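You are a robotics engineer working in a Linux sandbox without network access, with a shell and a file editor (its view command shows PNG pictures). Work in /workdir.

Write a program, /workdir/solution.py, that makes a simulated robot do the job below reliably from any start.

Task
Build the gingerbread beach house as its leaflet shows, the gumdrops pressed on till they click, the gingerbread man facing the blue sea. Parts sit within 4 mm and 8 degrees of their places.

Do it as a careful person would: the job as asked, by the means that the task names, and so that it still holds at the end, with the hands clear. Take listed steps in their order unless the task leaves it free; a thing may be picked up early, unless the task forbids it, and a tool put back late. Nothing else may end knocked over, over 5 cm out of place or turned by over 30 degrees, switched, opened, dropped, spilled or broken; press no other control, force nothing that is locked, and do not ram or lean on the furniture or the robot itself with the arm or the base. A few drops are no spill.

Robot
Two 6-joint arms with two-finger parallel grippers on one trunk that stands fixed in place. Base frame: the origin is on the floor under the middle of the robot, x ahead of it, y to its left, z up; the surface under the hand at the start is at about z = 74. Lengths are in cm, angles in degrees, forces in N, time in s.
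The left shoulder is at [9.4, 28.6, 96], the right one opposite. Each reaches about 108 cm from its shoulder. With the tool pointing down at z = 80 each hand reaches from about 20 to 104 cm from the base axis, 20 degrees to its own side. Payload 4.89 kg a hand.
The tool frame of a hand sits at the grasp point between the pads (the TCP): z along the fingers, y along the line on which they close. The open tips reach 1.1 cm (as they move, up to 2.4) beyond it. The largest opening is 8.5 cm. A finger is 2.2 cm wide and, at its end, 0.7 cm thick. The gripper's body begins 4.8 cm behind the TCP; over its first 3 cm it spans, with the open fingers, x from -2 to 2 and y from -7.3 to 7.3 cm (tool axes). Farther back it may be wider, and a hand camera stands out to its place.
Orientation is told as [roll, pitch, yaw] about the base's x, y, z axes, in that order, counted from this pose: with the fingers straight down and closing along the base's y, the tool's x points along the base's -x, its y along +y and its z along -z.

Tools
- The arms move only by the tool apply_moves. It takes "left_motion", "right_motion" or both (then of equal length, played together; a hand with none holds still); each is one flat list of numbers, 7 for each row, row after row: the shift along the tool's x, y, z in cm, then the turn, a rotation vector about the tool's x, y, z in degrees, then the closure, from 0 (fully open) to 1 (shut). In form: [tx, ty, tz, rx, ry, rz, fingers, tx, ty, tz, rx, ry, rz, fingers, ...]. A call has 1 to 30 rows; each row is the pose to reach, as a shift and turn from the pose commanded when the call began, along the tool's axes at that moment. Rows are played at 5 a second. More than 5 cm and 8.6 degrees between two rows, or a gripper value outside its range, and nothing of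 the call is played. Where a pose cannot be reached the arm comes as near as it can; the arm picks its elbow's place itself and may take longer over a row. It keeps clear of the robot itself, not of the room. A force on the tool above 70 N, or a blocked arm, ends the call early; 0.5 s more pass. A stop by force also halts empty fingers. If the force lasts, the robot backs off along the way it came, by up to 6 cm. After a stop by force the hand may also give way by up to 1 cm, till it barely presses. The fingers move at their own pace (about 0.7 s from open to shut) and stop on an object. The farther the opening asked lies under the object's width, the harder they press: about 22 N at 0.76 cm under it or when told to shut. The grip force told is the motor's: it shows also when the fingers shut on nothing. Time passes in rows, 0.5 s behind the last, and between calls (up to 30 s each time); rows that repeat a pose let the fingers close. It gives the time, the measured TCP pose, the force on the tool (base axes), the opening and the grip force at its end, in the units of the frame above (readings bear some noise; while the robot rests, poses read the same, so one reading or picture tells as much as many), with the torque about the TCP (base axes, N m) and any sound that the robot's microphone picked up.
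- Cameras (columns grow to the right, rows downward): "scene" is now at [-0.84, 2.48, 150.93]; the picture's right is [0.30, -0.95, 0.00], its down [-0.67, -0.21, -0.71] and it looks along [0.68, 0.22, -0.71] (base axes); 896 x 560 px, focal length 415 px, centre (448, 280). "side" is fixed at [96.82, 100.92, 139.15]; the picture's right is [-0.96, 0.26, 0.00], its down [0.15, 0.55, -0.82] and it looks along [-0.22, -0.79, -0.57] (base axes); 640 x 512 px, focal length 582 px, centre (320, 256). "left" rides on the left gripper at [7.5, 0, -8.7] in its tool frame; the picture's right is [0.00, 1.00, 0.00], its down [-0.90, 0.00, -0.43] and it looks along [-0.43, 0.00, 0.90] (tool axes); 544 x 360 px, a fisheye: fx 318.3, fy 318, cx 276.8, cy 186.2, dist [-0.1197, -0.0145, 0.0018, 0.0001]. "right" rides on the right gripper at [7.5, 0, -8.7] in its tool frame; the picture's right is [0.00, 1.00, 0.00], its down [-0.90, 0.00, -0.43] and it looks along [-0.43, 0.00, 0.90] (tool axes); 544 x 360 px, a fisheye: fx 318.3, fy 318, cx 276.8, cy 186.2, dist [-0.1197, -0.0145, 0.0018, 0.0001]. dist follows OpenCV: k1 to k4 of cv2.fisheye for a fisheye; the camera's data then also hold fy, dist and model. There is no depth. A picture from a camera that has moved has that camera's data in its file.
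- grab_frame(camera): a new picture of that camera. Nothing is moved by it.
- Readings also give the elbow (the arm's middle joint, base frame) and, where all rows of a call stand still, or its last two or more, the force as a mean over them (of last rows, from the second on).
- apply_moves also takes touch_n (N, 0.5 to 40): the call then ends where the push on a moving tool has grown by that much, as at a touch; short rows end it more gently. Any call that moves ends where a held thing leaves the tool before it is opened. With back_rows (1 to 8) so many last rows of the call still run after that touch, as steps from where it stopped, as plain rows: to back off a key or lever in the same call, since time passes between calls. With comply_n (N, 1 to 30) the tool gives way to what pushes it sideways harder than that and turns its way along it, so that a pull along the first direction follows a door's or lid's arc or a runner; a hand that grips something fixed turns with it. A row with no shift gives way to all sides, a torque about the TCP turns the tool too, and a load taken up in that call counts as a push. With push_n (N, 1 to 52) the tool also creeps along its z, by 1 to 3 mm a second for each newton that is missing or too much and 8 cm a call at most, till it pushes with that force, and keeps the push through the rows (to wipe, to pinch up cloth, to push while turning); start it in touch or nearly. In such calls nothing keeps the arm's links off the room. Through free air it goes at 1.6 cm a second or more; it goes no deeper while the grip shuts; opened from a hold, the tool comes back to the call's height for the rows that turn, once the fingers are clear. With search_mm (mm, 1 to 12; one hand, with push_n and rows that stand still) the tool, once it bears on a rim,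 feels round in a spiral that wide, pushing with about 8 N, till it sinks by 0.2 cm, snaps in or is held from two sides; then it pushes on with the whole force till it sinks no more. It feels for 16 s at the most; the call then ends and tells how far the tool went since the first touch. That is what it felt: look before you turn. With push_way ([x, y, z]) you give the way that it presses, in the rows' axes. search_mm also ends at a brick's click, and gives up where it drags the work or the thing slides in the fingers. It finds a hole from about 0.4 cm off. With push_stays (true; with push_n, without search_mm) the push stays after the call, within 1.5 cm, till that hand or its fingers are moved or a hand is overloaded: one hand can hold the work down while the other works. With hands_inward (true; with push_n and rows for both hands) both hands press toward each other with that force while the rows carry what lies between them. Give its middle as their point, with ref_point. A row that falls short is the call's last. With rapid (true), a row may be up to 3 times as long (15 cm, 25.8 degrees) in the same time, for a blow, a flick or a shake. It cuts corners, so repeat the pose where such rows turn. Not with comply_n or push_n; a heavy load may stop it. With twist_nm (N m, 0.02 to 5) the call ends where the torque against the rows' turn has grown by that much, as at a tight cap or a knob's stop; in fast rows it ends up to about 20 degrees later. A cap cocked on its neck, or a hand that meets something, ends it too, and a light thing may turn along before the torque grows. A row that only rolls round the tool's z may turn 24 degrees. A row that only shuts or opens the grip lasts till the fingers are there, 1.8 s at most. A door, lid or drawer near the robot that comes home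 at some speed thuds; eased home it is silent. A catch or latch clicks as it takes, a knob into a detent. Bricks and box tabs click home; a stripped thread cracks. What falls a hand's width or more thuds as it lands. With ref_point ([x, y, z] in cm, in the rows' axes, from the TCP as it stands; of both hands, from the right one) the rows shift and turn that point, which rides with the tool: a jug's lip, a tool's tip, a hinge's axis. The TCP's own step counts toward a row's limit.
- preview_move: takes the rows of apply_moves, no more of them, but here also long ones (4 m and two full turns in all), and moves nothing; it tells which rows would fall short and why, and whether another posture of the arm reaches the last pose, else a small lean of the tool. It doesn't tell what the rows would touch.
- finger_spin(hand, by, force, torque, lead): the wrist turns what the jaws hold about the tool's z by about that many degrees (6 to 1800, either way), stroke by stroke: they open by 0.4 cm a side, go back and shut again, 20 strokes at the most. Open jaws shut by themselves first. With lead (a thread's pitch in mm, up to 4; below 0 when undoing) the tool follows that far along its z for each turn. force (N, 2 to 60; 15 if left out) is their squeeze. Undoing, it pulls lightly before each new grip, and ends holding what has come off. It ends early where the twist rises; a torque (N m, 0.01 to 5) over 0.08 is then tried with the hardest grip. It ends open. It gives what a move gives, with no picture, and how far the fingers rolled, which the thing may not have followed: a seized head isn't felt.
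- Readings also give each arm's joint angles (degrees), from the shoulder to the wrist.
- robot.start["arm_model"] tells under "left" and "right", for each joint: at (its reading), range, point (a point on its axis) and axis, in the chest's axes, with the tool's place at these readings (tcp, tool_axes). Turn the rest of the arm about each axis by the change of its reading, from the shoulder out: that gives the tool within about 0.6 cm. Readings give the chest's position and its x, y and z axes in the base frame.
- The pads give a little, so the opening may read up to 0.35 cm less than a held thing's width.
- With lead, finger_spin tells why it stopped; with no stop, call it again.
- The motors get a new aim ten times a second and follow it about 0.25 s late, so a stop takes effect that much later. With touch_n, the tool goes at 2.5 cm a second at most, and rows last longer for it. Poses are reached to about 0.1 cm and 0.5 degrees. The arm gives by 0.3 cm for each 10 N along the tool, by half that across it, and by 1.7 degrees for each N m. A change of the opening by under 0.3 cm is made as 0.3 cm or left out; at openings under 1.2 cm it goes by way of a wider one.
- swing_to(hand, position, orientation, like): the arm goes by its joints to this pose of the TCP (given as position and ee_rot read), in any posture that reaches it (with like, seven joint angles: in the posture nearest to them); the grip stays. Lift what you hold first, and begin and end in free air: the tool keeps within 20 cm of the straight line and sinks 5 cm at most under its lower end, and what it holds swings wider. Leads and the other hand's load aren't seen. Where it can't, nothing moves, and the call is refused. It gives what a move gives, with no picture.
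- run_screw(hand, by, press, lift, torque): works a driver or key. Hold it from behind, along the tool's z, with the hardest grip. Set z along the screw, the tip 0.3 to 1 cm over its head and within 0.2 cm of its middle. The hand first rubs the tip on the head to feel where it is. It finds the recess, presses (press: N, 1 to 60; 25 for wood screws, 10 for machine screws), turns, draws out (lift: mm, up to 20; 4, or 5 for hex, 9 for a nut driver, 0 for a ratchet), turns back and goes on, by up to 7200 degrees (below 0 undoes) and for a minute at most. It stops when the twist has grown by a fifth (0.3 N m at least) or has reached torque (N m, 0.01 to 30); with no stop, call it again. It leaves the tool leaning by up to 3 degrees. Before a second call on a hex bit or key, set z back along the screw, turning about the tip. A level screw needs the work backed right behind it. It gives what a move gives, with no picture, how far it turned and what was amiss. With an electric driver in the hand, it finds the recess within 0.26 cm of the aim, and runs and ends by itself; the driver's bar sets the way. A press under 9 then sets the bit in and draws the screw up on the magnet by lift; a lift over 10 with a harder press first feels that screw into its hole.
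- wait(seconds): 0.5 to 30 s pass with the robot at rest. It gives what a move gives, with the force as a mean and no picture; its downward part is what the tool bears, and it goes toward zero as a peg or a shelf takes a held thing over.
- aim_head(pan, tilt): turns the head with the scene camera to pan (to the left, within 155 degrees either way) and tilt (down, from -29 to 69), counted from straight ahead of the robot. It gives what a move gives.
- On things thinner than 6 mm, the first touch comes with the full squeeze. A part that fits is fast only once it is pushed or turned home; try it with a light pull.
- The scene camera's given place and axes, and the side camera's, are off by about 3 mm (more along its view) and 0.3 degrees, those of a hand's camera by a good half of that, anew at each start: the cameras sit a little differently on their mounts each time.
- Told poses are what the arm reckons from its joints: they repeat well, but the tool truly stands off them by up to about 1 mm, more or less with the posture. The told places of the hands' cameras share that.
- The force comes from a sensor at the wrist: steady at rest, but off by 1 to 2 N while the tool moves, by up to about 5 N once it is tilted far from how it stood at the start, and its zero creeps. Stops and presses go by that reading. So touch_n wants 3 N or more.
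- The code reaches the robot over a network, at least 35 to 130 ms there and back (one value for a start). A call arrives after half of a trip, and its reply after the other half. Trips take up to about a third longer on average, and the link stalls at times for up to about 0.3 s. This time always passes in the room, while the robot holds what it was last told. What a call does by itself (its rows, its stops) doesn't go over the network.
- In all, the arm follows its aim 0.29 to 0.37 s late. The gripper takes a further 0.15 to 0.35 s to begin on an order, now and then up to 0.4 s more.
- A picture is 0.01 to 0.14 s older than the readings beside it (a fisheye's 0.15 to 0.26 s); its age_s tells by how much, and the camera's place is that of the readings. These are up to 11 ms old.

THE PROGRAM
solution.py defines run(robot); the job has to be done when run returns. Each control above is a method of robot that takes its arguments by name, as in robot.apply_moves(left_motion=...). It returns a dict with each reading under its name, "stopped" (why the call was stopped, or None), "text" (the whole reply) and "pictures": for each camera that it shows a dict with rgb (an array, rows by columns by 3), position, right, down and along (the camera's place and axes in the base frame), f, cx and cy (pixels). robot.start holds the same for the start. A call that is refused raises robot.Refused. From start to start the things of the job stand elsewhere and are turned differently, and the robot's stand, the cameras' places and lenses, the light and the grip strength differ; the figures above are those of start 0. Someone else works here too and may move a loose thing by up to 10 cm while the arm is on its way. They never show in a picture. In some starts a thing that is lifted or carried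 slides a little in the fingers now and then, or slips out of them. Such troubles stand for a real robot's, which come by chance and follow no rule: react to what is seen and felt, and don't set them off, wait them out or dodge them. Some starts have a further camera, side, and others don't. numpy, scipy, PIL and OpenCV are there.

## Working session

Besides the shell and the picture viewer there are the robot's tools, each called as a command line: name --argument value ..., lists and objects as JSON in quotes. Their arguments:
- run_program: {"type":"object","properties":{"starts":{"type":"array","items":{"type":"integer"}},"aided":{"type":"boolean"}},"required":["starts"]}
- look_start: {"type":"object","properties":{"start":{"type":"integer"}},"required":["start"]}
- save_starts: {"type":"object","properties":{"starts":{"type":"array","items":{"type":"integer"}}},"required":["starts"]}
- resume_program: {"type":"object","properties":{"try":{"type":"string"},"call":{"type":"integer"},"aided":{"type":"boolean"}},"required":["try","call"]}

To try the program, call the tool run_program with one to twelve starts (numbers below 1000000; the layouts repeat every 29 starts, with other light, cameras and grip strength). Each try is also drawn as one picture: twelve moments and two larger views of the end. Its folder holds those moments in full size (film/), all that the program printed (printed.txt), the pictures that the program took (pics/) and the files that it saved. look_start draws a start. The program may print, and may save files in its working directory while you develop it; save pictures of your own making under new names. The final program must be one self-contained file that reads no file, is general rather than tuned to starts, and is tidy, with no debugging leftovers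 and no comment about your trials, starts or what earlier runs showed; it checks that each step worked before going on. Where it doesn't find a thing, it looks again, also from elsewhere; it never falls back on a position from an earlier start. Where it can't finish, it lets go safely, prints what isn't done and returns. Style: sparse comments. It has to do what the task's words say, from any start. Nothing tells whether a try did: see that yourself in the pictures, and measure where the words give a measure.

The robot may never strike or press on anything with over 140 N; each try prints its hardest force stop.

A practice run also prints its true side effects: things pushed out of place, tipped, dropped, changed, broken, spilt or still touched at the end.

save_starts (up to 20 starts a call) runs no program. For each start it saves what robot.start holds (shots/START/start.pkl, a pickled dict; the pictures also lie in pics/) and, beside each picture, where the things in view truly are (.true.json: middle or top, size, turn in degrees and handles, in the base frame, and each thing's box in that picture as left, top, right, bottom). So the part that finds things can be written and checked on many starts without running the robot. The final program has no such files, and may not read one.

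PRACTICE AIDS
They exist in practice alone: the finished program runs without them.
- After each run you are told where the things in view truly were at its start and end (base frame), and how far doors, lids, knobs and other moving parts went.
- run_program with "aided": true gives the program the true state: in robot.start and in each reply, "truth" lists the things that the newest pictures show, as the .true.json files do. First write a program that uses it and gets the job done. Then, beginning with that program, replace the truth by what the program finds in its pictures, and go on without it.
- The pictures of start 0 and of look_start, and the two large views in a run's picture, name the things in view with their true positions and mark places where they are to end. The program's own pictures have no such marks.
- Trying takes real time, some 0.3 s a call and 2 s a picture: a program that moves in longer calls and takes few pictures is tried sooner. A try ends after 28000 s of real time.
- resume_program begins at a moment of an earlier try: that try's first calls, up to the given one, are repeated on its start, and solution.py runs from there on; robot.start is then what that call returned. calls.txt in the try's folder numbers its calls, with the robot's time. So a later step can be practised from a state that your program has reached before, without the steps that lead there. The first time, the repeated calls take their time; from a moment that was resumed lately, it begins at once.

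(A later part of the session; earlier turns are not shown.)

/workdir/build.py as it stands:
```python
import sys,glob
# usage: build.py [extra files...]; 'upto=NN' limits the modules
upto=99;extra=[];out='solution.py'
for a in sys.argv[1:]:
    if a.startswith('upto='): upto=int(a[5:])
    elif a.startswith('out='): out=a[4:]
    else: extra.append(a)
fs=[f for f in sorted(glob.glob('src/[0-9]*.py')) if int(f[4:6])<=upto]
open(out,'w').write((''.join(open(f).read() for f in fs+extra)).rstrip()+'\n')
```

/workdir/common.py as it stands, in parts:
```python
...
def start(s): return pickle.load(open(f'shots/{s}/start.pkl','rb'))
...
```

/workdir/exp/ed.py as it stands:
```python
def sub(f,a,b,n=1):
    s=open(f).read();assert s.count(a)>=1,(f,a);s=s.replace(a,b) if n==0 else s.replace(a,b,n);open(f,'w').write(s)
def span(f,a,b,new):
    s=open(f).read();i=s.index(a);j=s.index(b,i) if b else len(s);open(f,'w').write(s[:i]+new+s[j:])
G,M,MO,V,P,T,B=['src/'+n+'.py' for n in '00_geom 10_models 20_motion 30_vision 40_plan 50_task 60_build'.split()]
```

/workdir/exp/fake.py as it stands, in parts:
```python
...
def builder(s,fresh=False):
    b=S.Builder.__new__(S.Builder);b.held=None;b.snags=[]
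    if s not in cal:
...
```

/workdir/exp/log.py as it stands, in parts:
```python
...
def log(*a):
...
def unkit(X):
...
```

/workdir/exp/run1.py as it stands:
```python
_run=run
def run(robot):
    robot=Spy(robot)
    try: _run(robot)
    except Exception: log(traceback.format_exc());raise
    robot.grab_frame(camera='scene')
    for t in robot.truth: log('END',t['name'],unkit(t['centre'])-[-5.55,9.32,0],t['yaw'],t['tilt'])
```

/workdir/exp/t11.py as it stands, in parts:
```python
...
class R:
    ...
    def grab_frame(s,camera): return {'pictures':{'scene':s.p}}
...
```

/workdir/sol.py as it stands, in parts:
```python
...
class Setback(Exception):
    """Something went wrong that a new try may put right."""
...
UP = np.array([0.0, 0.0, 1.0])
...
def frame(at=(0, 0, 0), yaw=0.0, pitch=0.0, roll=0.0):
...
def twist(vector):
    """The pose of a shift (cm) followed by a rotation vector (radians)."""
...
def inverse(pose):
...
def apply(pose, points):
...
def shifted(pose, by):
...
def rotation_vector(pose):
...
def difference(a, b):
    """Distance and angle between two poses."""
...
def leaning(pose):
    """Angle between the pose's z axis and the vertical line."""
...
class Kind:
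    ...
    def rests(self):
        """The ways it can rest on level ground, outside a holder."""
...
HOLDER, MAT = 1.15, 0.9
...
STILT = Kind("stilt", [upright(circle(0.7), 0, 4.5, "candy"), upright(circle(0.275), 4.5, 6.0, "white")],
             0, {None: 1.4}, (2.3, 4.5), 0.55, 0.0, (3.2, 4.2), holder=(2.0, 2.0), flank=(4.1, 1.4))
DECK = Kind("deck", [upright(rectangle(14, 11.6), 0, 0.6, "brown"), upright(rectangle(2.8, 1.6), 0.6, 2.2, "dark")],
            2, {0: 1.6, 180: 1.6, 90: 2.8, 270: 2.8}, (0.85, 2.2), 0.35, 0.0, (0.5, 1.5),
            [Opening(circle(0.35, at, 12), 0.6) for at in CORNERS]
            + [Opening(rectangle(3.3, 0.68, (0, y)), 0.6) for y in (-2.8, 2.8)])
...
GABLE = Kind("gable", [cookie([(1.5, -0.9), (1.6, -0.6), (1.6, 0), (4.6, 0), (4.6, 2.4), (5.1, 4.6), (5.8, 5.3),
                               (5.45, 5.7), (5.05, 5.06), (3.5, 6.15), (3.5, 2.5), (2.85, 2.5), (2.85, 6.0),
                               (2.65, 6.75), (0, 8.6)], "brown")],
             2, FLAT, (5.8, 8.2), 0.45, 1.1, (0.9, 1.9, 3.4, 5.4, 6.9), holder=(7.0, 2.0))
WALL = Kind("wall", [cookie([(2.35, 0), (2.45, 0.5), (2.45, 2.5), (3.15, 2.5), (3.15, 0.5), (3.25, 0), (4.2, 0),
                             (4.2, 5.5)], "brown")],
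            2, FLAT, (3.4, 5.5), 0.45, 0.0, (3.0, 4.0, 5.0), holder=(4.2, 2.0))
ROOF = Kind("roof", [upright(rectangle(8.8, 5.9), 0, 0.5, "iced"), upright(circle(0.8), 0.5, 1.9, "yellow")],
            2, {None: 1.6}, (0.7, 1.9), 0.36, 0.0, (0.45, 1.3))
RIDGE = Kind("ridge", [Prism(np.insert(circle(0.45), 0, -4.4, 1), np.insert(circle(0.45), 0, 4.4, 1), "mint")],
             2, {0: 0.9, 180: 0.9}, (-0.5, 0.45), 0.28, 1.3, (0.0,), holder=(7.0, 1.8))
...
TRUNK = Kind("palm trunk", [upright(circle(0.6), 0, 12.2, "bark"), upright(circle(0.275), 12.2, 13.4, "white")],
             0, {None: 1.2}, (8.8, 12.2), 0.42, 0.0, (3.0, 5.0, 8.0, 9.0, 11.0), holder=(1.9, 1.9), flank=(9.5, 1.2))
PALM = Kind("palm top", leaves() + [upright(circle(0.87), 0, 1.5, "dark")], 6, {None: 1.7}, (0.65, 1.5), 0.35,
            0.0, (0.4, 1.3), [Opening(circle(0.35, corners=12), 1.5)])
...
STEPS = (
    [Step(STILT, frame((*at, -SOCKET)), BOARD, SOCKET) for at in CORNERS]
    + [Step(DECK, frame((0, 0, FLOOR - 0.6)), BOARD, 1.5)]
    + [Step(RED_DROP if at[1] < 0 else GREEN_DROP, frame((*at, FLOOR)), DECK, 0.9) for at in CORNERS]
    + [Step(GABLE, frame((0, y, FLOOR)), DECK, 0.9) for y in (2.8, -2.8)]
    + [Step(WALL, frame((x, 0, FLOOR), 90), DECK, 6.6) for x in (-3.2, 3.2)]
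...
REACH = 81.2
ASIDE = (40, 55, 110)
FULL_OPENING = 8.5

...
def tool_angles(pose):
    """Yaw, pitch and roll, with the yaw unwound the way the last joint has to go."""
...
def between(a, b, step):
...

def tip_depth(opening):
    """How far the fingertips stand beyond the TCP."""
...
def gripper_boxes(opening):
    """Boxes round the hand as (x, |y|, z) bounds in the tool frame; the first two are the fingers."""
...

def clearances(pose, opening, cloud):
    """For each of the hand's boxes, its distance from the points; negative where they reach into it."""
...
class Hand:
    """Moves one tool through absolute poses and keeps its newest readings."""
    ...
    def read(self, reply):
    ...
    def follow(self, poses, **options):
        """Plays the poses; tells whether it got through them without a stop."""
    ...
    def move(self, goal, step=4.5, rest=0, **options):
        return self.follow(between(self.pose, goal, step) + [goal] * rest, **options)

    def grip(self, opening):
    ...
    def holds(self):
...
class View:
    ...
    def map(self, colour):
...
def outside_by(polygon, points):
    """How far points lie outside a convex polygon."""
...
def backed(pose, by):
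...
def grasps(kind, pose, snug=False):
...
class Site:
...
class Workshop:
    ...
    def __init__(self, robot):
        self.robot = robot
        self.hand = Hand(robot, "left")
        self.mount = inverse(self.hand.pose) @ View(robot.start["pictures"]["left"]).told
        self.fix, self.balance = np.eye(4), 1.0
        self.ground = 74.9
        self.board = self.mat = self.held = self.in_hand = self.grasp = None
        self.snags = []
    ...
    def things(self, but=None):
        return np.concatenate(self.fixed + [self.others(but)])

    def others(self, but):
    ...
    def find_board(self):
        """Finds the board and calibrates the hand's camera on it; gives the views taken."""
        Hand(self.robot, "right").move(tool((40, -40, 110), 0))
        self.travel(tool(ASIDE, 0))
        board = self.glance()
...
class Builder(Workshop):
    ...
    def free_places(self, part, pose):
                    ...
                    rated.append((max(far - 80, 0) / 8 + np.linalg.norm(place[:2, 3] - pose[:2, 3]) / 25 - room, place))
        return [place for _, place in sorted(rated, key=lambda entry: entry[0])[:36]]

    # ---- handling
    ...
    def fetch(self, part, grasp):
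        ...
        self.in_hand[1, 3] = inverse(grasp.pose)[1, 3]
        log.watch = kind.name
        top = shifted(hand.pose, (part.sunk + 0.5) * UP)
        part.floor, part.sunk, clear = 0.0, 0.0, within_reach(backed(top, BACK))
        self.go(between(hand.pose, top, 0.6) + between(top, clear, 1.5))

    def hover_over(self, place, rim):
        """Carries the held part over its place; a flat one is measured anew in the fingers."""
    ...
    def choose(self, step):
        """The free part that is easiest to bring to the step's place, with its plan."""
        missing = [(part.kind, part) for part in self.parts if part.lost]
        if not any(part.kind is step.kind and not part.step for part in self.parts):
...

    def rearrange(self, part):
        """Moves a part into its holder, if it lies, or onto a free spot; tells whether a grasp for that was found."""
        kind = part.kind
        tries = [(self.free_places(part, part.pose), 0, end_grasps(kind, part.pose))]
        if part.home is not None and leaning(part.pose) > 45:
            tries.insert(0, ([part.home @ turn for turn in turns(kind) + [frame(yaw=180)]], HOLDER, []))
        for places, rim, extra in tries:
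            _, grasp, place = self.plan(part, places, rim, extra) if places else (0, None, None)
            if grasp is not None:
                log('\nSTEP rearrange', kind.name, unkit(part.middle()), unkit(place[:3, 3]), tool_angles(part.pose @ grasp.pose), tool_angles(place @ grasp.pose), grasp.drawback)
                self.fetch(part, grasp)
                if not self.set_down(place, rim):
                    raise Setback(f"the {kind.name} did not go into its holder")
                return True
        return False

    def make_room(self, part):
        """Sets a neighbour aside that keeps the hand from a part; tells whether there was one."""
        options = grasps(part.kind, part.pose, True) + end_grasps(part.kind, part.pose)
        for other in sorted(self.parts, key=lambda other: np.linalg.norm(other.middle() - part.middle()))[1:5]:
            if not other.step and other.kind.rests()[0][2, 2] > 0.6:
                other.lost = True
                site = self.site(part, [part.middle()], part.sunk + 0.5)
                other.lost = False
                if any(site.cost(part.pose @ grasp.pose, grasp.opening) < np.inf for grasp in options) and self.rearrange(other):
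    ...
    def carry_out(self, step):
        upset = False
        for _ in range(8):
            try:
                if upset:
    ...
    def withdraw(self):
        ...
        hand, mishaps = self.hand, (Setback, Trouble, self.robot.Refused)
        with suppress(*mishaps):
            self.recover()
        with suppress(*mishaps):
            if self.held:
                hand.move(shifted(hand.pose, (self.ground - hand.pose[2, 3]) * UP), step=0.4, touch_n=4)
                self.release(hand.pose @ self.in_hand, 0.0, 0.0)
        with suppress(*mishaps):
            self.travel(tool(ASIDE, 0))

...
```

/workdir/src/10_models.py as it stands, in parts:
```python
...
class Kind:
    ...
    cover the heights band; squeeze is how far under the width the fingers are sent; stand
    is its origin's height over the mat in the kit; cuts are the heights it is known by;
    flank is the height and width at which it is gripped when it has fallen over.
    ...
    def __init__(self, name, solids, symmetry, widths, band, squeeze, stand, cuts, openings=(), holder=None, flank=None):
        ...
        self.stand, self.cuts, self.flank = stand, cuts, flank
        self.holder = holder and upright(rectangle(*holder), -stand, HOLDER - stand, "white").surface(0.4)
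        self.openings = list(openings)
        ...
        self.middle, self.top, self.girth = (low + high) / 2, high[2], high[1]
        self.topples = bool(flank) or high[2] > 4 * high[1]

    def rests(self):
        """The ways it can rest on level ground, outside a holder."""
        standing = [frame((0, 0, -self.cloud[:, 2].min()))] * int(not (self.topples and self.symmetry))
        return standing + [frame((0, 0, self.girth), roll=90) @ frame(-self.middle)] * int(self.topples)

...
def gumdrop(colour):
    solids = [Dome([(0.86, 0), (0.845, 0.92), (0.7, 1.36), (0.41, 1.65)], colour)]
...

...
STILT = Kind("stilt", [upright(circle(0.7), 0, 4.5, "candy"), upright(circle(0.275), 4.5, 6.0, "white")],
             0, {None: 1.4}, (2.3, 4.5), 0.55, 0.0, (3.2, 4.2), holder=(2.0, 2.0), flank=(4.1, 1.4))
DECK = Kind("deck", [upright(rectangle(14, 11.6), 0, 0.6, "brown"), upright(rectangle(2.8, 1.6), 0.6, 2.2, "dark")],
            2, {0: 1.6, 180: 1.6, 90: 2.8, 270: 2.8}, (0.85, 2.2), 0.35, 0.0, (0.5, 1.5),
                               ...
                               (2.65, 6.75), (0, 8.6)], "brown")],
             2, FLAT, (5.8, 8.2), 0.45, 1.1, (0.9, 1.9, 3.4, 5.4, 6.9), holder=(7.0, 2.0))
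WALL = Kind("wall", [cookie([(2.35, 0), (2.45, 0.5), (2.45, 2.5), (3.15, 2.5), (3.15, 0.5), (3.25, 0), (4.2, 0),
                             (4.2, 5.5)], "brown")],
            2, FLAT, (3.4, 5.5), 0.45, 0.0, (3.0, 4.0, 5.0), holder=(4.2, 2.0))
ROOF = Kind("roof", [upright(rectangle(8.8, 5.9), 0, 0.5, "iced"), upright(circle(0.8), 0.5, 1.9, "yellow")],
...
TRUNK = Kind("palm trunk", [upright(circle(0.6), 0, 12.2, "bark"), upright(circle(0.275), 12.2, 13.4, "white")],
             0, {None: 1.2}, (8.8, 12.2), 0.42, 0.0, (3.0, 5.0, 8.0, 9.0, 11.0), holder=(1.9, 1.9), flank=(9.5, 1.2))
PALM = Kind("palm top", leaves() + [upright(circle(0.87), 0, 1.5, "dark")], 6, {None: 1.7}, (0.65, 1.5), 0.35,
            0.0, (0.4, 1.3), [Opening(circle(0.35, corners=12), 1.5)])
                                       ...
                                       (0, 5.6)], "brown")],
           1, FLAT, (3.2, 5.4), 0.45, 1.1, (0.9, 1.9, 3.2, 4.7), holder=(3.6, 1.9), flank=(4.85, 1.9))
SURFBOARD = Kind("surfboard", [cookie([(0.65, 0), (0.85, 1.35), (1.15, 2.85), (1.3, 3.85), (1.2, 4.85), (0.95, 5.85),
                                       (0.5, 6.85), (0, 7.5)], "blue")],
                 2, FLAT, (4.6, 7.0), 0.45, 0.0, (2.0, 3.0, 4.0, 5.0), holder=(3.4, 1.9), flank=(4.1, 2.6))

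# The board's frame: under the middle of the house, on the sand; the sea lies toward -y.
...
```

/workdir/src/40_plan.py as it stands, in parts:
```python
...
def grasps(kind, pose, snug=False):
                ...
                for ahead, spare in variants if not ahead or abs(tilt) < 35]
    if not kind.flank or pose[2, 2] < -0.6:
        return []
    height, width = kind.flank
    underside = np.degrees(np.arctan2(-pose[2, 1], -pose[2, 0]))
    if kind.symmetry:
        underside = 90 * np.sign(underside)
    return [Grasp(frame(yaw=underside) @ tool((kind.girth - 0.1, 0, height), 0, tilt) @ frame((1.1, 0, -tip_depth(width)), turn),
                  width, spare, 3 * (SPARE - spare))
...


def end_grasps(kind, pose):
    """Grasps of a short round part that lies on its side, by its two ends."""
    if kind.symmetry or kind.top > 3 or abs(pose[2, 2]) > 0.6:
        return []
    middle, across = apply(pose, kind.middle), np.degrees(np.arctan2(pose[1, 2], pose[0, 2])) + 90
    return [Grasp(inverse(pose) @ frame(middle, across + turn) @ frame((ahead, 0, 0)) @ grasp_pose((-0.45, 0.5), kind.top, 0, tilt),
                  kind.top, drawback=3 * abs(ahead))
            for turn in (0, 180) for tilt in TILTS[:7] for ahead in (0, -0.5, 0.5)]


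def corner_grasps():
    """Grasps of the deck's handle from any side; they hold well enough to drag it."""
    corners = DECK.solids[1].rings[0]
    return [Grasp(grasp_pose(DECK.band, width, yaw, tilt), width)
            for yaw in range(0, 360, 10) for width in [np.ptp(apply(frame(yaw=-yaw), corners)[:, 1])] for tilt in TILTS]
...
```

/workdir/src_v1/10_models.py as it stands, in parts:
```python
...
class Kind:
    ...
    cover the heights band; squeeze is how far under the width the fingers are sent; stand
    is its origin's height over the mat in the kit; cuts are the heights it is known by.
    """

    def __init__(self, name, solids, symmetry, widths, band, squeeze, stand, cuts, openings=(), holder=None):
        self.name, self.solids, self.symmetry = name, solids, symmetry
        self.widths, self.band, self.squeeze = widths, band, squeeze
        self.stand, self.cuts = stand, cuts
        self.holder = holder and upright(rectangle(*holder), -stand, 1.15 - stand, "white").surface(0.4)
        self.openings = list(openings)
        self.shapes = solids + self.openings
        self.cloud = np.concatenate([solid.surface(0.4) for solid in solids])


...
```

```bash
cd /workdir; python3 build.py out=sol.py; cat > exp/t15.py <<'E'
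# feasibility of picking up fallen parts
from fake import *
from collections import Counter
import copy
rng=np.random.default_rng(1)
names=sys.argv[2:]
b0=builder(157);b0.misfits=Counter()
for i,st in enumerate(S.STEPS):
    kind=st.kind
    p=next(p for p in b0.parts if p.kind is kind and not p.step)
    goal=b0.board@st.place
    if any(n in kind.name for n in names):
        out=[]
        home=p.pose.copy();fl,su=p.floor,p.sunk
        for n in range(int(sys.argv[1])):
            tree=cKDTree(b0.things(p)[:,:2])
            for _ in range(500):
                xy=home[:2,3]+(goal[:2,3]-home[:2,3])*rng.uniform(0,1)+rng.normal(0,4,2)
                pose=frame((*xy,b0.ground),rng.uniform(0,360))@kind.rests()[-1]@frame(yaw=rng.uniform(0,360) if not kind.symmetry else 180*rng.integers(2))
                pts=apply(pose,kind.cloud[::7])
                if tree.query(pts[:,:2])[0].min()>0.3 and S.outside_by(b0.mat,pts).max()<0: break
            room=tree.query(pts[:,:2])[0].min()
            p.pose,p.floor,p.sunk=pose,0.,0.
            places=[shifted(goal,st.drop*UP)@t for t in S.turns(kind)]
            c,g,pl=b0.plan(p,places,st.rim)
            if g is not None: out.append(f"{c:.0f}({S.leaning(pl@g.pose):.0f})")
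            else:
                c=np.inf;how='H'
                if p.home is not None: c,g,pl=b0.plan(p,[p.home@t for t in S.turns(kind)+[frame(yaw=180)]],S.HOLDER)
                if g is None: c,g,pl=b0.plan(p,b0.free_places(p,p.pose),0,S.end_grasps(kind,p.pose));how='F'
                out.append(f"{how}{c:.0f}" if g is not None else f"NONE[{room:.1f}]")
        print(i,kind.name,' '.join(out),flush=True)
    p.pose=goal;p.step=st
E
time python3 exp/t15.py 8 stilt gumdrop trunk man surf ridge
```

```text
0 stilt NONE[1.1] NONE[1.2] 12(52) 6(46) NONE[2.0] 5(40) NONE[1.7] 9(58)
1 stilt 8(52) NONE[0.6] NONE[0.9] NONE[1.5] NONE[1.4] 5(40) 8(58) 6(46)
2 stilt 6(40) 6(40) 10(58) 9(58) 10(58) NONE[1.0] NONE[1.0] NONE[0.5]
3 stilt 6(52) NONE[1.1] NONE[0.7] 12(58) NONE[1.1] NONE[3.0] NONE[1.5] 11(58)
5 green gumdrop 12(61) 7(61) 8(61) 7(61) 8(65) NONE[0.6] 7(61) F0
6 red gumdrop 10(65) NONE[0.9] F1 6(61) 13(61) 9(61) 13(65) F7
7 green gumdrop 12(61) 7(61) 7(61) F1 F1 NONE[0.7] 7(61) 8(61)
8 red gumdrop F5 8(65) F4 9(61) F1 10(61) F2 8(61)
15 ridge 0(8) NONE[0.7] NONE[0.4] 0(8) 1(8) NONE[0.8] 0(8) 1(8)
16 palm trunk 9(58) 6(40) NONE[1.7] 6(52) NONE[1.1] 12(46) 8(58) 7(58)
18 gingerbread man NONE[4.1] 6(58) NONE[2.5] H9 6(40) H13 7(58) 6(40)
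19 surfboard 6(52) 8(52) 6(40) 6(40) 6(52) NONE[0.3] 6(40) 6(40)
real	0m37.924s
user	0m37.243s
sys	0m0.409s
```

```bash
cd /workdir; PYTHONPATH=exp python3 - <<'E'
from ed import *
span(M,'''    is its origin's height over the mat''','''        self.holder = holder and''','''    is its origin's height over the mat in the kit; cuts are the heights it is known by.
    Once it has fallen over: spans lists (x, z, yaw, width) for gripping it from above; flank is
    the height at which a round one is gripped to stand it up; wing is the (x, z) at which the
    other hand holds a flat one meanwhile.
    """

    def __init__(self, name, solids, symmetry, widths, band, squeeze, stand, cuts, openings=(), holder=None,
                 spans=(), flank=None, wing=None):
        self.name, self.solids, self.symmetry = name, solids, symmetry
        self.widths, self.band, self.squeeze = widths, band, squeeze
        self.stand, self.cuts, self.spans, self.flank, self.wing = stand, cuts, spans, flank, wing
''')
sub(M,"        self.topples = bool(flank) or high[2] > 4 * high[1]\n","")
sub(M,'''        standing = [frame((0, 0, -self.cloud[:, 2].min()))] * int(not (self.topples and self.symmetry))
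        return standing + [frame((0, 0, self.girth), roll=90) @ frame(-self.middle)] * int(self.topples)''','''        standing, lying = frame((0, 0, -self.cloud[:, 2].min())), frame((0, 0, self.girth), roll=90) @ frame(-self.middle)
        return [lying] if self.wing else [standing, lying] if self.flank else [standing]''')
sub(M,'''    return Kind(colour + " gumdrop", solids, 0, {None: 1.75}, (0.25, 1.1), 0.42, 0.0, (0.5,), flank=(1.82, 1.72))''','''    spans = [(0, z, 0, 1.72) for z in (0.5, 1.1, -0.1)] + [(x, 0.82, 90, 1.65) for x in (0, -0.6, 0.6)]
    return Kind(colour + " gumdrop", solids, 0, {None: 1.75}, (0.25, 1.1), 0.42, 0.0, (0.5,), spans=spans, flank=1.82)''')
sub(M,"holder=(2.0, 2.0), flank=(4.1, 1.4))","holder=(2.0, 2.0),\n             spans=[(0, z, 0, 1.4) for z in (2.3, 1.2, 3.4, 0.2, 4.4)] + [(0, 3.0, 90, 6.0)], flank=4.1)")
sub(M,"holder=(7.0, 2.0))","holder=(7.0, 2.0),\n             spans=[(0, -1.25, 0, 3.2)], wing=(2.3, 2.8))")
sub(M,"holder=(4.2, 2.0))","holder=(4.2, 2.0),\n            spans=[(x, 2.75, 90, 5.5) for x in (0, -0.8, 0.8)], wing=(2.8, 1.8))")
sub(M,"holder=(1.9, 1.9), flank=(9.5, 1.2))","holder=(1.9, 1.9),\n             spans=[(0, z, 0, 1.2) for z in (6, 4, 8, 2, 10, 12)], flank=9.5)")
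sub(M,"holder=(3.6, 1.9), flank=(4.85, 1.9))","holder=(3.6, 1.9),\n           spans=[(0, 5.15, 0, 1.9), (0, 3.5, 0, 4.4)], wing=(0, 0.2))")
sub(M,"holder=(3.4, 1.9), flank=(4.1, 2.6))","holder=(3.4, 1.9),\n                 spans=[(0, z, 0, 2.6) for z in (4.0, 4.6)], wing=(0, 0.7))")
span(P,"    if not kind.flank or pose[2, 2] < -0.6:","def corner_grasps",'''    if not kind.flank or pose[2, 2] < -0.6:
        return []
    width, underside = kind.widths[None], frame(yaw=underside_of(kind, pose))
    return [Grasp(underside @ tool((kind.girth - 0.1, 0, kind.flank), 0, tilt) @ frame((1.1, 0, -tip_depth(width)), turn),
                  width, spare, 3 * (SPARE - spare))
            for tilt in ((61, 65) if kind.top < 3 else (40, 46, 52, 58)) for turn in (0, 180) for spare in (SPARE, 0.65)]


def underside_of(kind, pose):
    """The direction, about a lying part's z axis, in which its underside faces."""
    angle = np.degrees(np.arctan2(-pose[2, 1], -pose[2, 0]))
    return 90 * np.sign(angle) if kind.symmetry else angle


def lying_grasps(kind, pose):
    """Grasps from above of a part that has fallen over."""
    if abs(pose[2, 2]) > 0.6:
        return []
    lying, band = frame(yaw=underside_of(kind, pose), pitch=-90), (max(0.1 - kind.girth, -0.5), 0.3)
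    return [Grasp(lying @ frame((z, x, 0)) @ grasp_pose(band, width, yaw + turn, tilt), width, spare, rank / 2 + 3 * (SPARE - spare))
            for rank, (x, z, yaw, width) in enumerate(kind.spans) for turn in (0, 180)
            for tilt in (TILTS[:7] if kind.flank else [0]) for spare in (SPARE, 0.65)]


''')
sub(B,"end_grasps","lying_grasps",0)
E
grep -n "topples\|lying_grasps" src/*.py
```

```text
src/40_plan.py:57:def lying_grasps(kind, pose):
src/60_build.py:296:        tries = [(self.free_places(part, part.pose), 0, lying_grasps(kind, part.pose))]
src/60_build.py:311:        options = grasps(part.kind, part.pose, True) + lying_grasps(part.kind, part.pose)
```

```bash
cd /workdir; PYTHONPATH=exp python3 - <<'E'
from ed import *
sub(M,"spans=[(0, 5.15, 0, 1.9), (0, 3.5, 0, 4.4)], wing=(0, 0.2))","spans=[(0, z, 0, 1.9) for z in (5.2, 5.5)], wing=(0.3, 0.1))")
sub(M,"for z in (4.0, 4.6)], wing=(0, 0.7))","for z in (4.5, 4.0)], wing=(0.3, 0.1))")
sub(M,"wing=(2.3, 2.8))","wing=(-2.3, 2.8))")
sub(M,"wing=(2.8, 1.8))","wing=(-2.6, 2.0))")
sub(MO,"ASIDE = (40, 55, 110)\n","ASIDE, RIGHT_ASIDE = (40, 55, 110), (40, -40, 110)\nMEETING = frame((56, 10, 104), 25)\n")
sub(MO,'''def clearances(pose''','''def hand_cloud(pose, opening):
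    """Points all through the hand."""
    points = np.concatenate([list(itertools.product(*(np.linspace(a, b, int(b - a) + 2) for a, b in zip(low, high))))
                             for low, high in gripper_boxes(opening)])
    return apply(pose, np.concatenate([points, points * [1, -1, 1]]))


def clearances(pose''')
sub(T,'''        self.hand = Hand(robot, "left")
''','''        self.hand, self.helper = Hand(robot, "left"), Hand(robot, "right")
''')
sub(T,'''        Hand(self.robot, "right").move(tool((40, -40, 110), 0))
''','''        self.helper.move(tool(RIGHT_ASIDE, 0))
''')
sub(T,"self.held = self.in_hand = self.grasp = None","self.held = self.passed = self.in_hand = self.grasp = None")
sub(T,'''        return np.concatenate(self.fixed + [self.others(but)])
''','''        helper = [hand_cloud(self.helper.pose, self.helper.width)] if self.passed else []
        return np.concatenate(self.fixed + helper + [self.others(but)])
''')
sub(B,'''        return [place for _, place in sorted(rated, key=lambda entry: entry[0])[:36]]
''','''        places = [place for _, place in sorted(rated, key=lambda entry: entry[0])[:200]]
        if kind.flank and places:
            site = self.site(part, [place[:3, 3] for place in places], 0.5)
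            places.sort(key=lambda place: all(site.cost(place @ grasp.pose, grasp.opening) > 4 for grasp in grasps(kind, place)))
        return places[:36]
''')
sub(B,'''        log.watch = kind.name
''','''        log.watch = kind.name
        self.dismiss_helper()
''')
sub(B,'''    def hover_over(self''','''    def hand_over(self, slanted):
        """Passes the held cookie to the right hand, which then holds it upright for a new grip."""
        part, helper = self.held, self.helper
        x, z = part.kind.wing
        wing = tool((x, 0, z), 0, 75) @ frame((0, 0, -tip_depth(0.6)))
        self.travel(slanted @ inverse(self.in_hand))
        helper.opening, self.passed = 2.4, part
        helper.move(backed(MEETING @ SLANT @ wing, 9), rest=1)
        if helper.move(MEETING @ SLANT @ wing, step=0.6, rest=2, touch_n=5):
            helper.grip(0.15)
        if not helper.holds():
            self.dismiss_helper()
            raise Setback(f"the right hand missed the {part.kind.name}")
        self.release(slanted, 0.0, 0.0)
        self.go(between(self.hand.pose, backed(self.hand.pose, 10), 3))
        helper.move(MEETING @ wing, rest=1)
        part.pose, part.share = MEETING @ inverse(MEETING @ SLANT) @ slanted, 0.3
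        if not helper.holds():
            part.lost = True
            self.dismiss_helper()
            raise Setback(f"the {part.kind.name} left the right hand")

    def dismiss_helper(self):
        if self.passed:
            self.helper.grip(2.4)
            self.helper.move(backed(self.helper.pose, 9), step=1.5)
            self.helper.move(tool(RIGHT_ASIDE, 0))
            self.passed = None

    def hover_over(self''')
sub(MO,"MEETING = frame((56, 10, 104), 25)\n","MEETING, SLANT = frame((56, 10, 104), 25), frame(roll=45)\n")
sub(B,"for part in self.parts if part.lost]","for part in self.parts if part.lost and part is not self.passed]")
span(B,"    def rearrange(self","    def make_room",'''    def rearrange(self, part):
        """Brings a part to where it is easier to take; tells whether a grasp for that was found."""
        kind, lying = part.kind, lying_grasps(part.kind, part.pose)
        passing = bool(lying and kind.wing)
        if passing:
            tries = [([MEETING @ SLANT @ frame(yaw=yaw) for yaw in (0, 180)], 0)]
        else:
            away = part.home is not None and difference(part.home, part.pose)[0] > 1
            tries = [([part.home @ turn for turn in turns(kind) + [frame(yaw=180)]] if away else [], HOLDER),
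                     (self.free_places(part, part.pose), 0)]
        for places, rim in tries:
            _, grasp, place = self.plan(part, places, rim, lying) if places else (0, None, None)
            if grasp is not None:
                log('\\nSTEP rearrange', kind.name, unkit(part.middle()), unkit(place[:3, 3]), tool_angles(part.pose @ grasp.pose), tool_angles(place @ grasp.pose), grasp.drawback)
                self.fetch(part, grasp)
                if passing:
                    self.hand_over(place)
                elif not self.set_down(place, rim):
                    raise Setback(f"the {kind.name} could not be put down")
                return True
        return False

''')
sub(B,'''        with suppress(*mishaps):
            self.travel(tool(ASIDE, 0))
''','''        with suppress(*mishaps):
            self.travel(tool(ASIDE, 0))
        with suppress(*mishaps):
            if self.passed:
                self.helper.move(tool(MEETING[:3, 3], 0))
                self.helper.move(tool((*MEETING[:2, 3], self.ground), 0), step=0.5, touch_n=4)
                self.dismiss_helper()
''')
sub(B,"    for _ in range(8):\n            try:","    for _ in range(10):\n            try:")
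E
python3 build.py out=sol.py; sed -i 's/b.held=None;b.snags=\[\]/b.held=b.passed=None;b.snags=[]/' exp/fake.py
python3 - <<'E'
import re
s=open('/workdir/exp/t15.py').read()
s=s.replace("S.end_grasps(kind,p.pose));how='F'","S.lying_grasps(kind,p.pose));how='F'")
s=s.replace("                if p.home is not None: c,g","                if kind.wing: c,g,pl=b0.plan(p,[S.MEETING@S.SLANT@frame(yaw=y) for y in (0,180)],0,S.lying_grasps(kind,p.pose));how='P'\n                elif p.home is not None: c,g")
s=s.replace("if g is None: c,g,pl=b0.plan(p,b0.free","if g is None and not kind.wing: c,g,pl=b0.plan(p,b0.free")
s=s.replace("                out.append(f\"{how}","                if how=='F' and g is not None: p.pose=pl;how='F%.0f/'%b0.plan(p,places,st.rim)[0]\n                out.append(f\"{how}")
open('/workdir/exp/t15.py','w').write(s)
E
time python3 exp/t15.py 8 stilt gumdrop trunk man surf gable wall
```

```text
0 stilt F10/0 F6/2 12(52) 6(46) F6/0 5(40) F6/0 9(58)
1 stilt 8(52) F6/0 F6/4 F6/4 F6/3 5(40) 8(58) 6(46)
2 stilt 6(40) 6(40) 10(58) 9(58) 10(58) F6/2 F6/0 F10/0
3 stilt 6(52) NONE[1.1] F6/3 12(58) F6/2 F6/0 F6/0 11(58)
5 green gumdrop 12(61) 7(61) 8(61) 7(61) 8(65) F9/5 7(61) F10/0
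6 red gumdrop 10(65) NONE[0.9] F11/2 6(61) 13(61) 9(61) 13(65) F10/6
7 green gumdrop 12(61) 7(61) 7(61) F8/1 F10/2 NONE[0.7] 7(61) 8(61)
8 red gumdrop F7/5 8(65) F9/2 8(61) F7/0 10(61) F7/2 8(61)
9 gable NONE[0.6] NONE[1.2] NONE[3.8] NONE[1.6] NONE[1.1] NONE[0.4] NONE[0.9] P11
10 gable NONE[0.9] NONE[0.5] P6 P4 NONE[0.4] NONE[0.9] NONE[0.5] NONE[0.7]
11 wall NONE[0.7] P3 P4 P3 P6 P3 NONE[0.5] NONE[0.9]
12 wall NONE[1.1] P3 NONE[0.4] NONE[0.5] P4 NONE[0.4] NONE[0.6] P5
16 palm trunk 13(58) 7(58) 7(58) 7(58) 10(58) F6/1 9(58) F6/2
18 gingerbread man P3 P4 P5 NONE[1.2] P3 P5 P3 P4
19 surfboard P3 P3 NONE[1.9] P4 P4 P4 P5 P4
real	1m39.108s
user	1m38.479s
sys	0m0.598s
```

```bash
cd /workdir; cat > exp/t16.py <<'E'
from fake import *
b=builder(157)
for kind in (S.GABLE,S.WALL,S.MAN,S.SURFBOARD):
    pose=frame((70,20,b.ground))@kind.rests()[0]
    p=S.Part(kind,pose,.8,0)
    site=b.site(p,[S.MEETING[:3,3]],1.2)
    for g in S.lying_grasps(kind,pose)[:4:2]:
        for y in (0,180):
            P=S.MEETING@S.SLANT@frame(yaw=y)@g.pose
            if P[2,2]<0:
                x,z=kind.wing;W=S.MEETING@S.SLANT@S.tool((x,0,z),0,75)@frame((0,0,-S.tip_depth(.6)))
                print(kind.name,y,round(site.cost(P,g.opening),1),np.round(S.posture(P)),np.round(S.tool_angles(P)),S.clearances(g.pose,g.opening,kind.cloud).min().round(2),S.clearances(P,g.opening,S.hand_cloud(W,2.4)).round(1))
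E
python3 exp/t16.py
```

```text
gable 0 3.6 [ 39.  -1. -55.] [-65. -45.   0.] 0.15 [2.  1.9 2.  2.  2.  2.  2.  2.  2. ]
gable 0 2.9 [ 39.  -1. 125.] [115.  45.  -0.] 0.15 [2.  1.9 2.  2.  2.  2.  2.  2.  2. ]
wall 0 2.4 [43. -5. 39.] [ 25.  -0. -45.] 0.6 [2. 2. 2. 2. 2. 2. 2. 2. 2.]
wall 0 3.0 [  43.   -5. -141.] [-155.    0.   45.] 0.6 [2. 2. 2. 2. 2. 2. 2. 2. 2.]
gingerbread man 0 3.5 [ 45.  -6. -49.] [-65. -45.   0.] 0.42 [ 1.9  1.6  1.   0.2 -0.3  0.2  2.   2.   2. ]
gingerbread man 0 2.9 [ 45.  -6. 131.] [115.  45.  -0.] 0.42 [ 1.9  1.6  1.   0.2 -0.3  0.2  2.   2.   2. ]
surfboard 0 3.5 [ 44.  -6. -50.] [-65. -45.   0.] 0.6 [ 1.2  0.9  0.3 -0.4 -0.3  0.2  2.   2.   2. ]
surfboard 0 2.9 [ 44.  -6. 130.] [115.  45.  -0.] 0.6 [ 1.2  0.9  0.3 -0.4 -0.3  0.2  2.   2.   2. ]
```

```bash
cd /workdir; PYTHONPATH=exp python3 - <<'E'
from ed import *
sub(M,"wing=(-2.3, 2.8))","wing=(-2.3, 2.8, 75))")
sub(M,"wing=(-2.6, 2.0))","wing=(-2.6, 2.0, 75))")
sub(M,"(5.2, 5.5)], wing=(0.3, 0.1))","(5.2, 5.5)], wing=(0.5, 0.5, 105))")
sub(M,"(4.5, 4.0)], wing=(0.3, 0.1))","(4.5, 4.0)], wing=(0.5, 0.7, 110))")
sub(M,"wing is the (x, z) at which the\n    other hand","wing is the (x, z, tilt) at which\n    the other hand")
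sub(B,"        x, z = part.kind.wing\n        wing = tool((x, 0, z), 0, 75)","        x, z, tilt = part.kind.wing\n        wing = tool((x, 0, z), 0, tilt)")
sub(MO,'''def tip_depth(''','''def shortest_way(a, b, step):
    way = inverse(a) @ b
    distance, angle = difference(a, b)
    count = int(max(distance / step, angle / 7.0)) + 1
    return [a @ twist(np.r_[way[:3, 3], np.radians(rotation_vector(way))] * t) for t in np.arange(1, count + 1) / count]


def tip_depth(''')
sub(MO,"        return self.follow(between(self.pose, goal, step) + [goal] * rest, **options)","        way = between if self.side == \"left\" else shortest_way\n        return self.follow(way(self.pose, goal, step) + [goal] * rest, **options)")
E
sed -i 's/x,z=kind.wing;/x,z,tt=kind.wing;/; s/0,75)/0,tt)/' exp/t16.py; python3 build.py out=sol.py; python3 exp/t16.py
cat > exp/drop.py <<'E'


# dev harness: lets chosen parts fall once per step
DROPS=None
_hover=Builder.hover_over
_state={'done':set(),'rng':None,'step':None}
def _hover_over(self,place,rim):
    st=_state['step']
    if st is not None and st not in _state['done'] and _state['want'](STEPS.index(st)) and self.held.kind is st.kind:
        _state['done'].add(st);rng=_state['rng']
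        real=self.go
        def go(poses,**o):
            self.go=real
            k=int(rng.integers(0,len(poses)-2));hand=self.hand;keep=hand.opening
            rows=[]
            for i,p in enumerate(poses[max(k-20,0):k+4]):
                pass
            if k>20: hand.follow(poses[:k-20]);poses=poses[k-20:];k=20
            for i,p in enumerate(poses[:k+4]):
                s=inverse(hand.pose)@p
                rows+=[*map(float,s[:3,3]),*map(float,rotation_vector(s)),float(1-(keep if i<k else max(self.grasp.width+.45,1.25))/8.5)]
            hand.read(self.robot.apply_moves(left_motion=rows))
            hand.opening=max(self.grasp.width+.45,1.25)
            log('DROPPED',self.held.kind.name,k,len(poses),unkit(hand.pose[:3,3]))
            self.robot.wait(seconds=1.5)
            self.robot.grab_frame(camera='scene')
            for t in self.robot.truth:
                if self.held.kind.name.split()[-1] in t['name']: log('  truth',t['name'],unkit(t['centre']),t['yaw'],t['tilt'])
            self.check_hold()
        self.go=go
    return _hover(self,place,rim)
Builder.hover_over=_hover_over
_carry=Builder.carry_out
def _carry_out(self,step):
    _state['step']=step
    try: _carry(self,step)
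    except Trouble as why:
        log('TROUBLE',why)
        if step.kind in (STILT,DECK): raise
        with suppress(Setback,Trouble): self.recover()
        if self.held or self.passed: raise
        for p in list(self.parts):
            if p.lost: self.parts.remove(p)
        skip=[step]+[s for s in STEPS if (step.kind is GABLE and s.kind in (WALL,ROOF,RIDGE)) or (step.kind is ROOF and s.kind is RIDGE) or (step.kind is TRUNK and s.kind is PALM)]
        _state['skip']+=skip
Builder.carry_out=_carry_out
_open=Builder.open_steps
Builder.open_steps=lambda self:[s for s in _open(self) if s not in _state['skip']]
_run0=run
def run(robot):
    seed=int(robot.start['pictures']['scene']['rgb'].astype(np.int64).sum()%100003)
    rng=_state['rng']=np.random.default_rng(seed);_state['skip']=[]
    chosen=set(PICK(rng));log('HARNESS',sorted(chosen))
    _state['want']=lambda i:i in chosen
    _run0(robot)
E
cat > exp/pick.py <<'E'


PICK=lambda r:[int(r.integers(0,4)),int(r.integers(5,9)),int(r.integers(9,13)),16,18,19]
E
python3 build.py exp/log.py exp/pick.py exp/drop.py exp/run1.py; python3 -m py_compile solution.py; cat exp/run1.py | head -3
```

```text
gable 0 3.6 [ 39.  -1. -55.] [-65. -45.   0.] 0.15 [2.  1.9 2.  2.  2.  2.  2.  2.  2. ]
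gable 0 2.9 [ 39.  -1. 125.] [115.  45.  -0.] 0.15 [2.  1.9 2.  2.  2.  2.  2.  2.  2. ]
wall 0 2.4 [43. -5. 39.] [ 25.  -0. -45.] 0.6 [2. 2. 2. 2. 2. 2. 2. 2. 2.]
wall 0 3.0 [  43.   -5. -141.] [-155.    0.   45.] 0.6 [2. 2. 2. 2. 2. 2. 2. 2. 2.]
gingerbread man 0 3.5 [ 45.  -6. -49.] [-65. -45.   0.] 0.42 [2. 2. 2. 2. 2. 2. 2. 2. 2.]
gingerbread man 0 2.9 [ 45.  -6. 131.] [115.  45.  -0.] 0.42 [2. 2. 2. 2. 2. 2. 2. 2. 2.]
surfboard 0 3.5 [ 44.  -6. -50.] [-65. -45.   0.] 0.6 [2. 2. 2. 2. 2. 2. 2. 2. 2.]
surfboard 0 2.9 [ 44.  -6. 130.] [115.  45.  -0.] 0.6 [2. 2. 2. 2. 2. 2. 2. 2. 2.]
_run=run
def run(robot):
    robot=Spy(robot)
```

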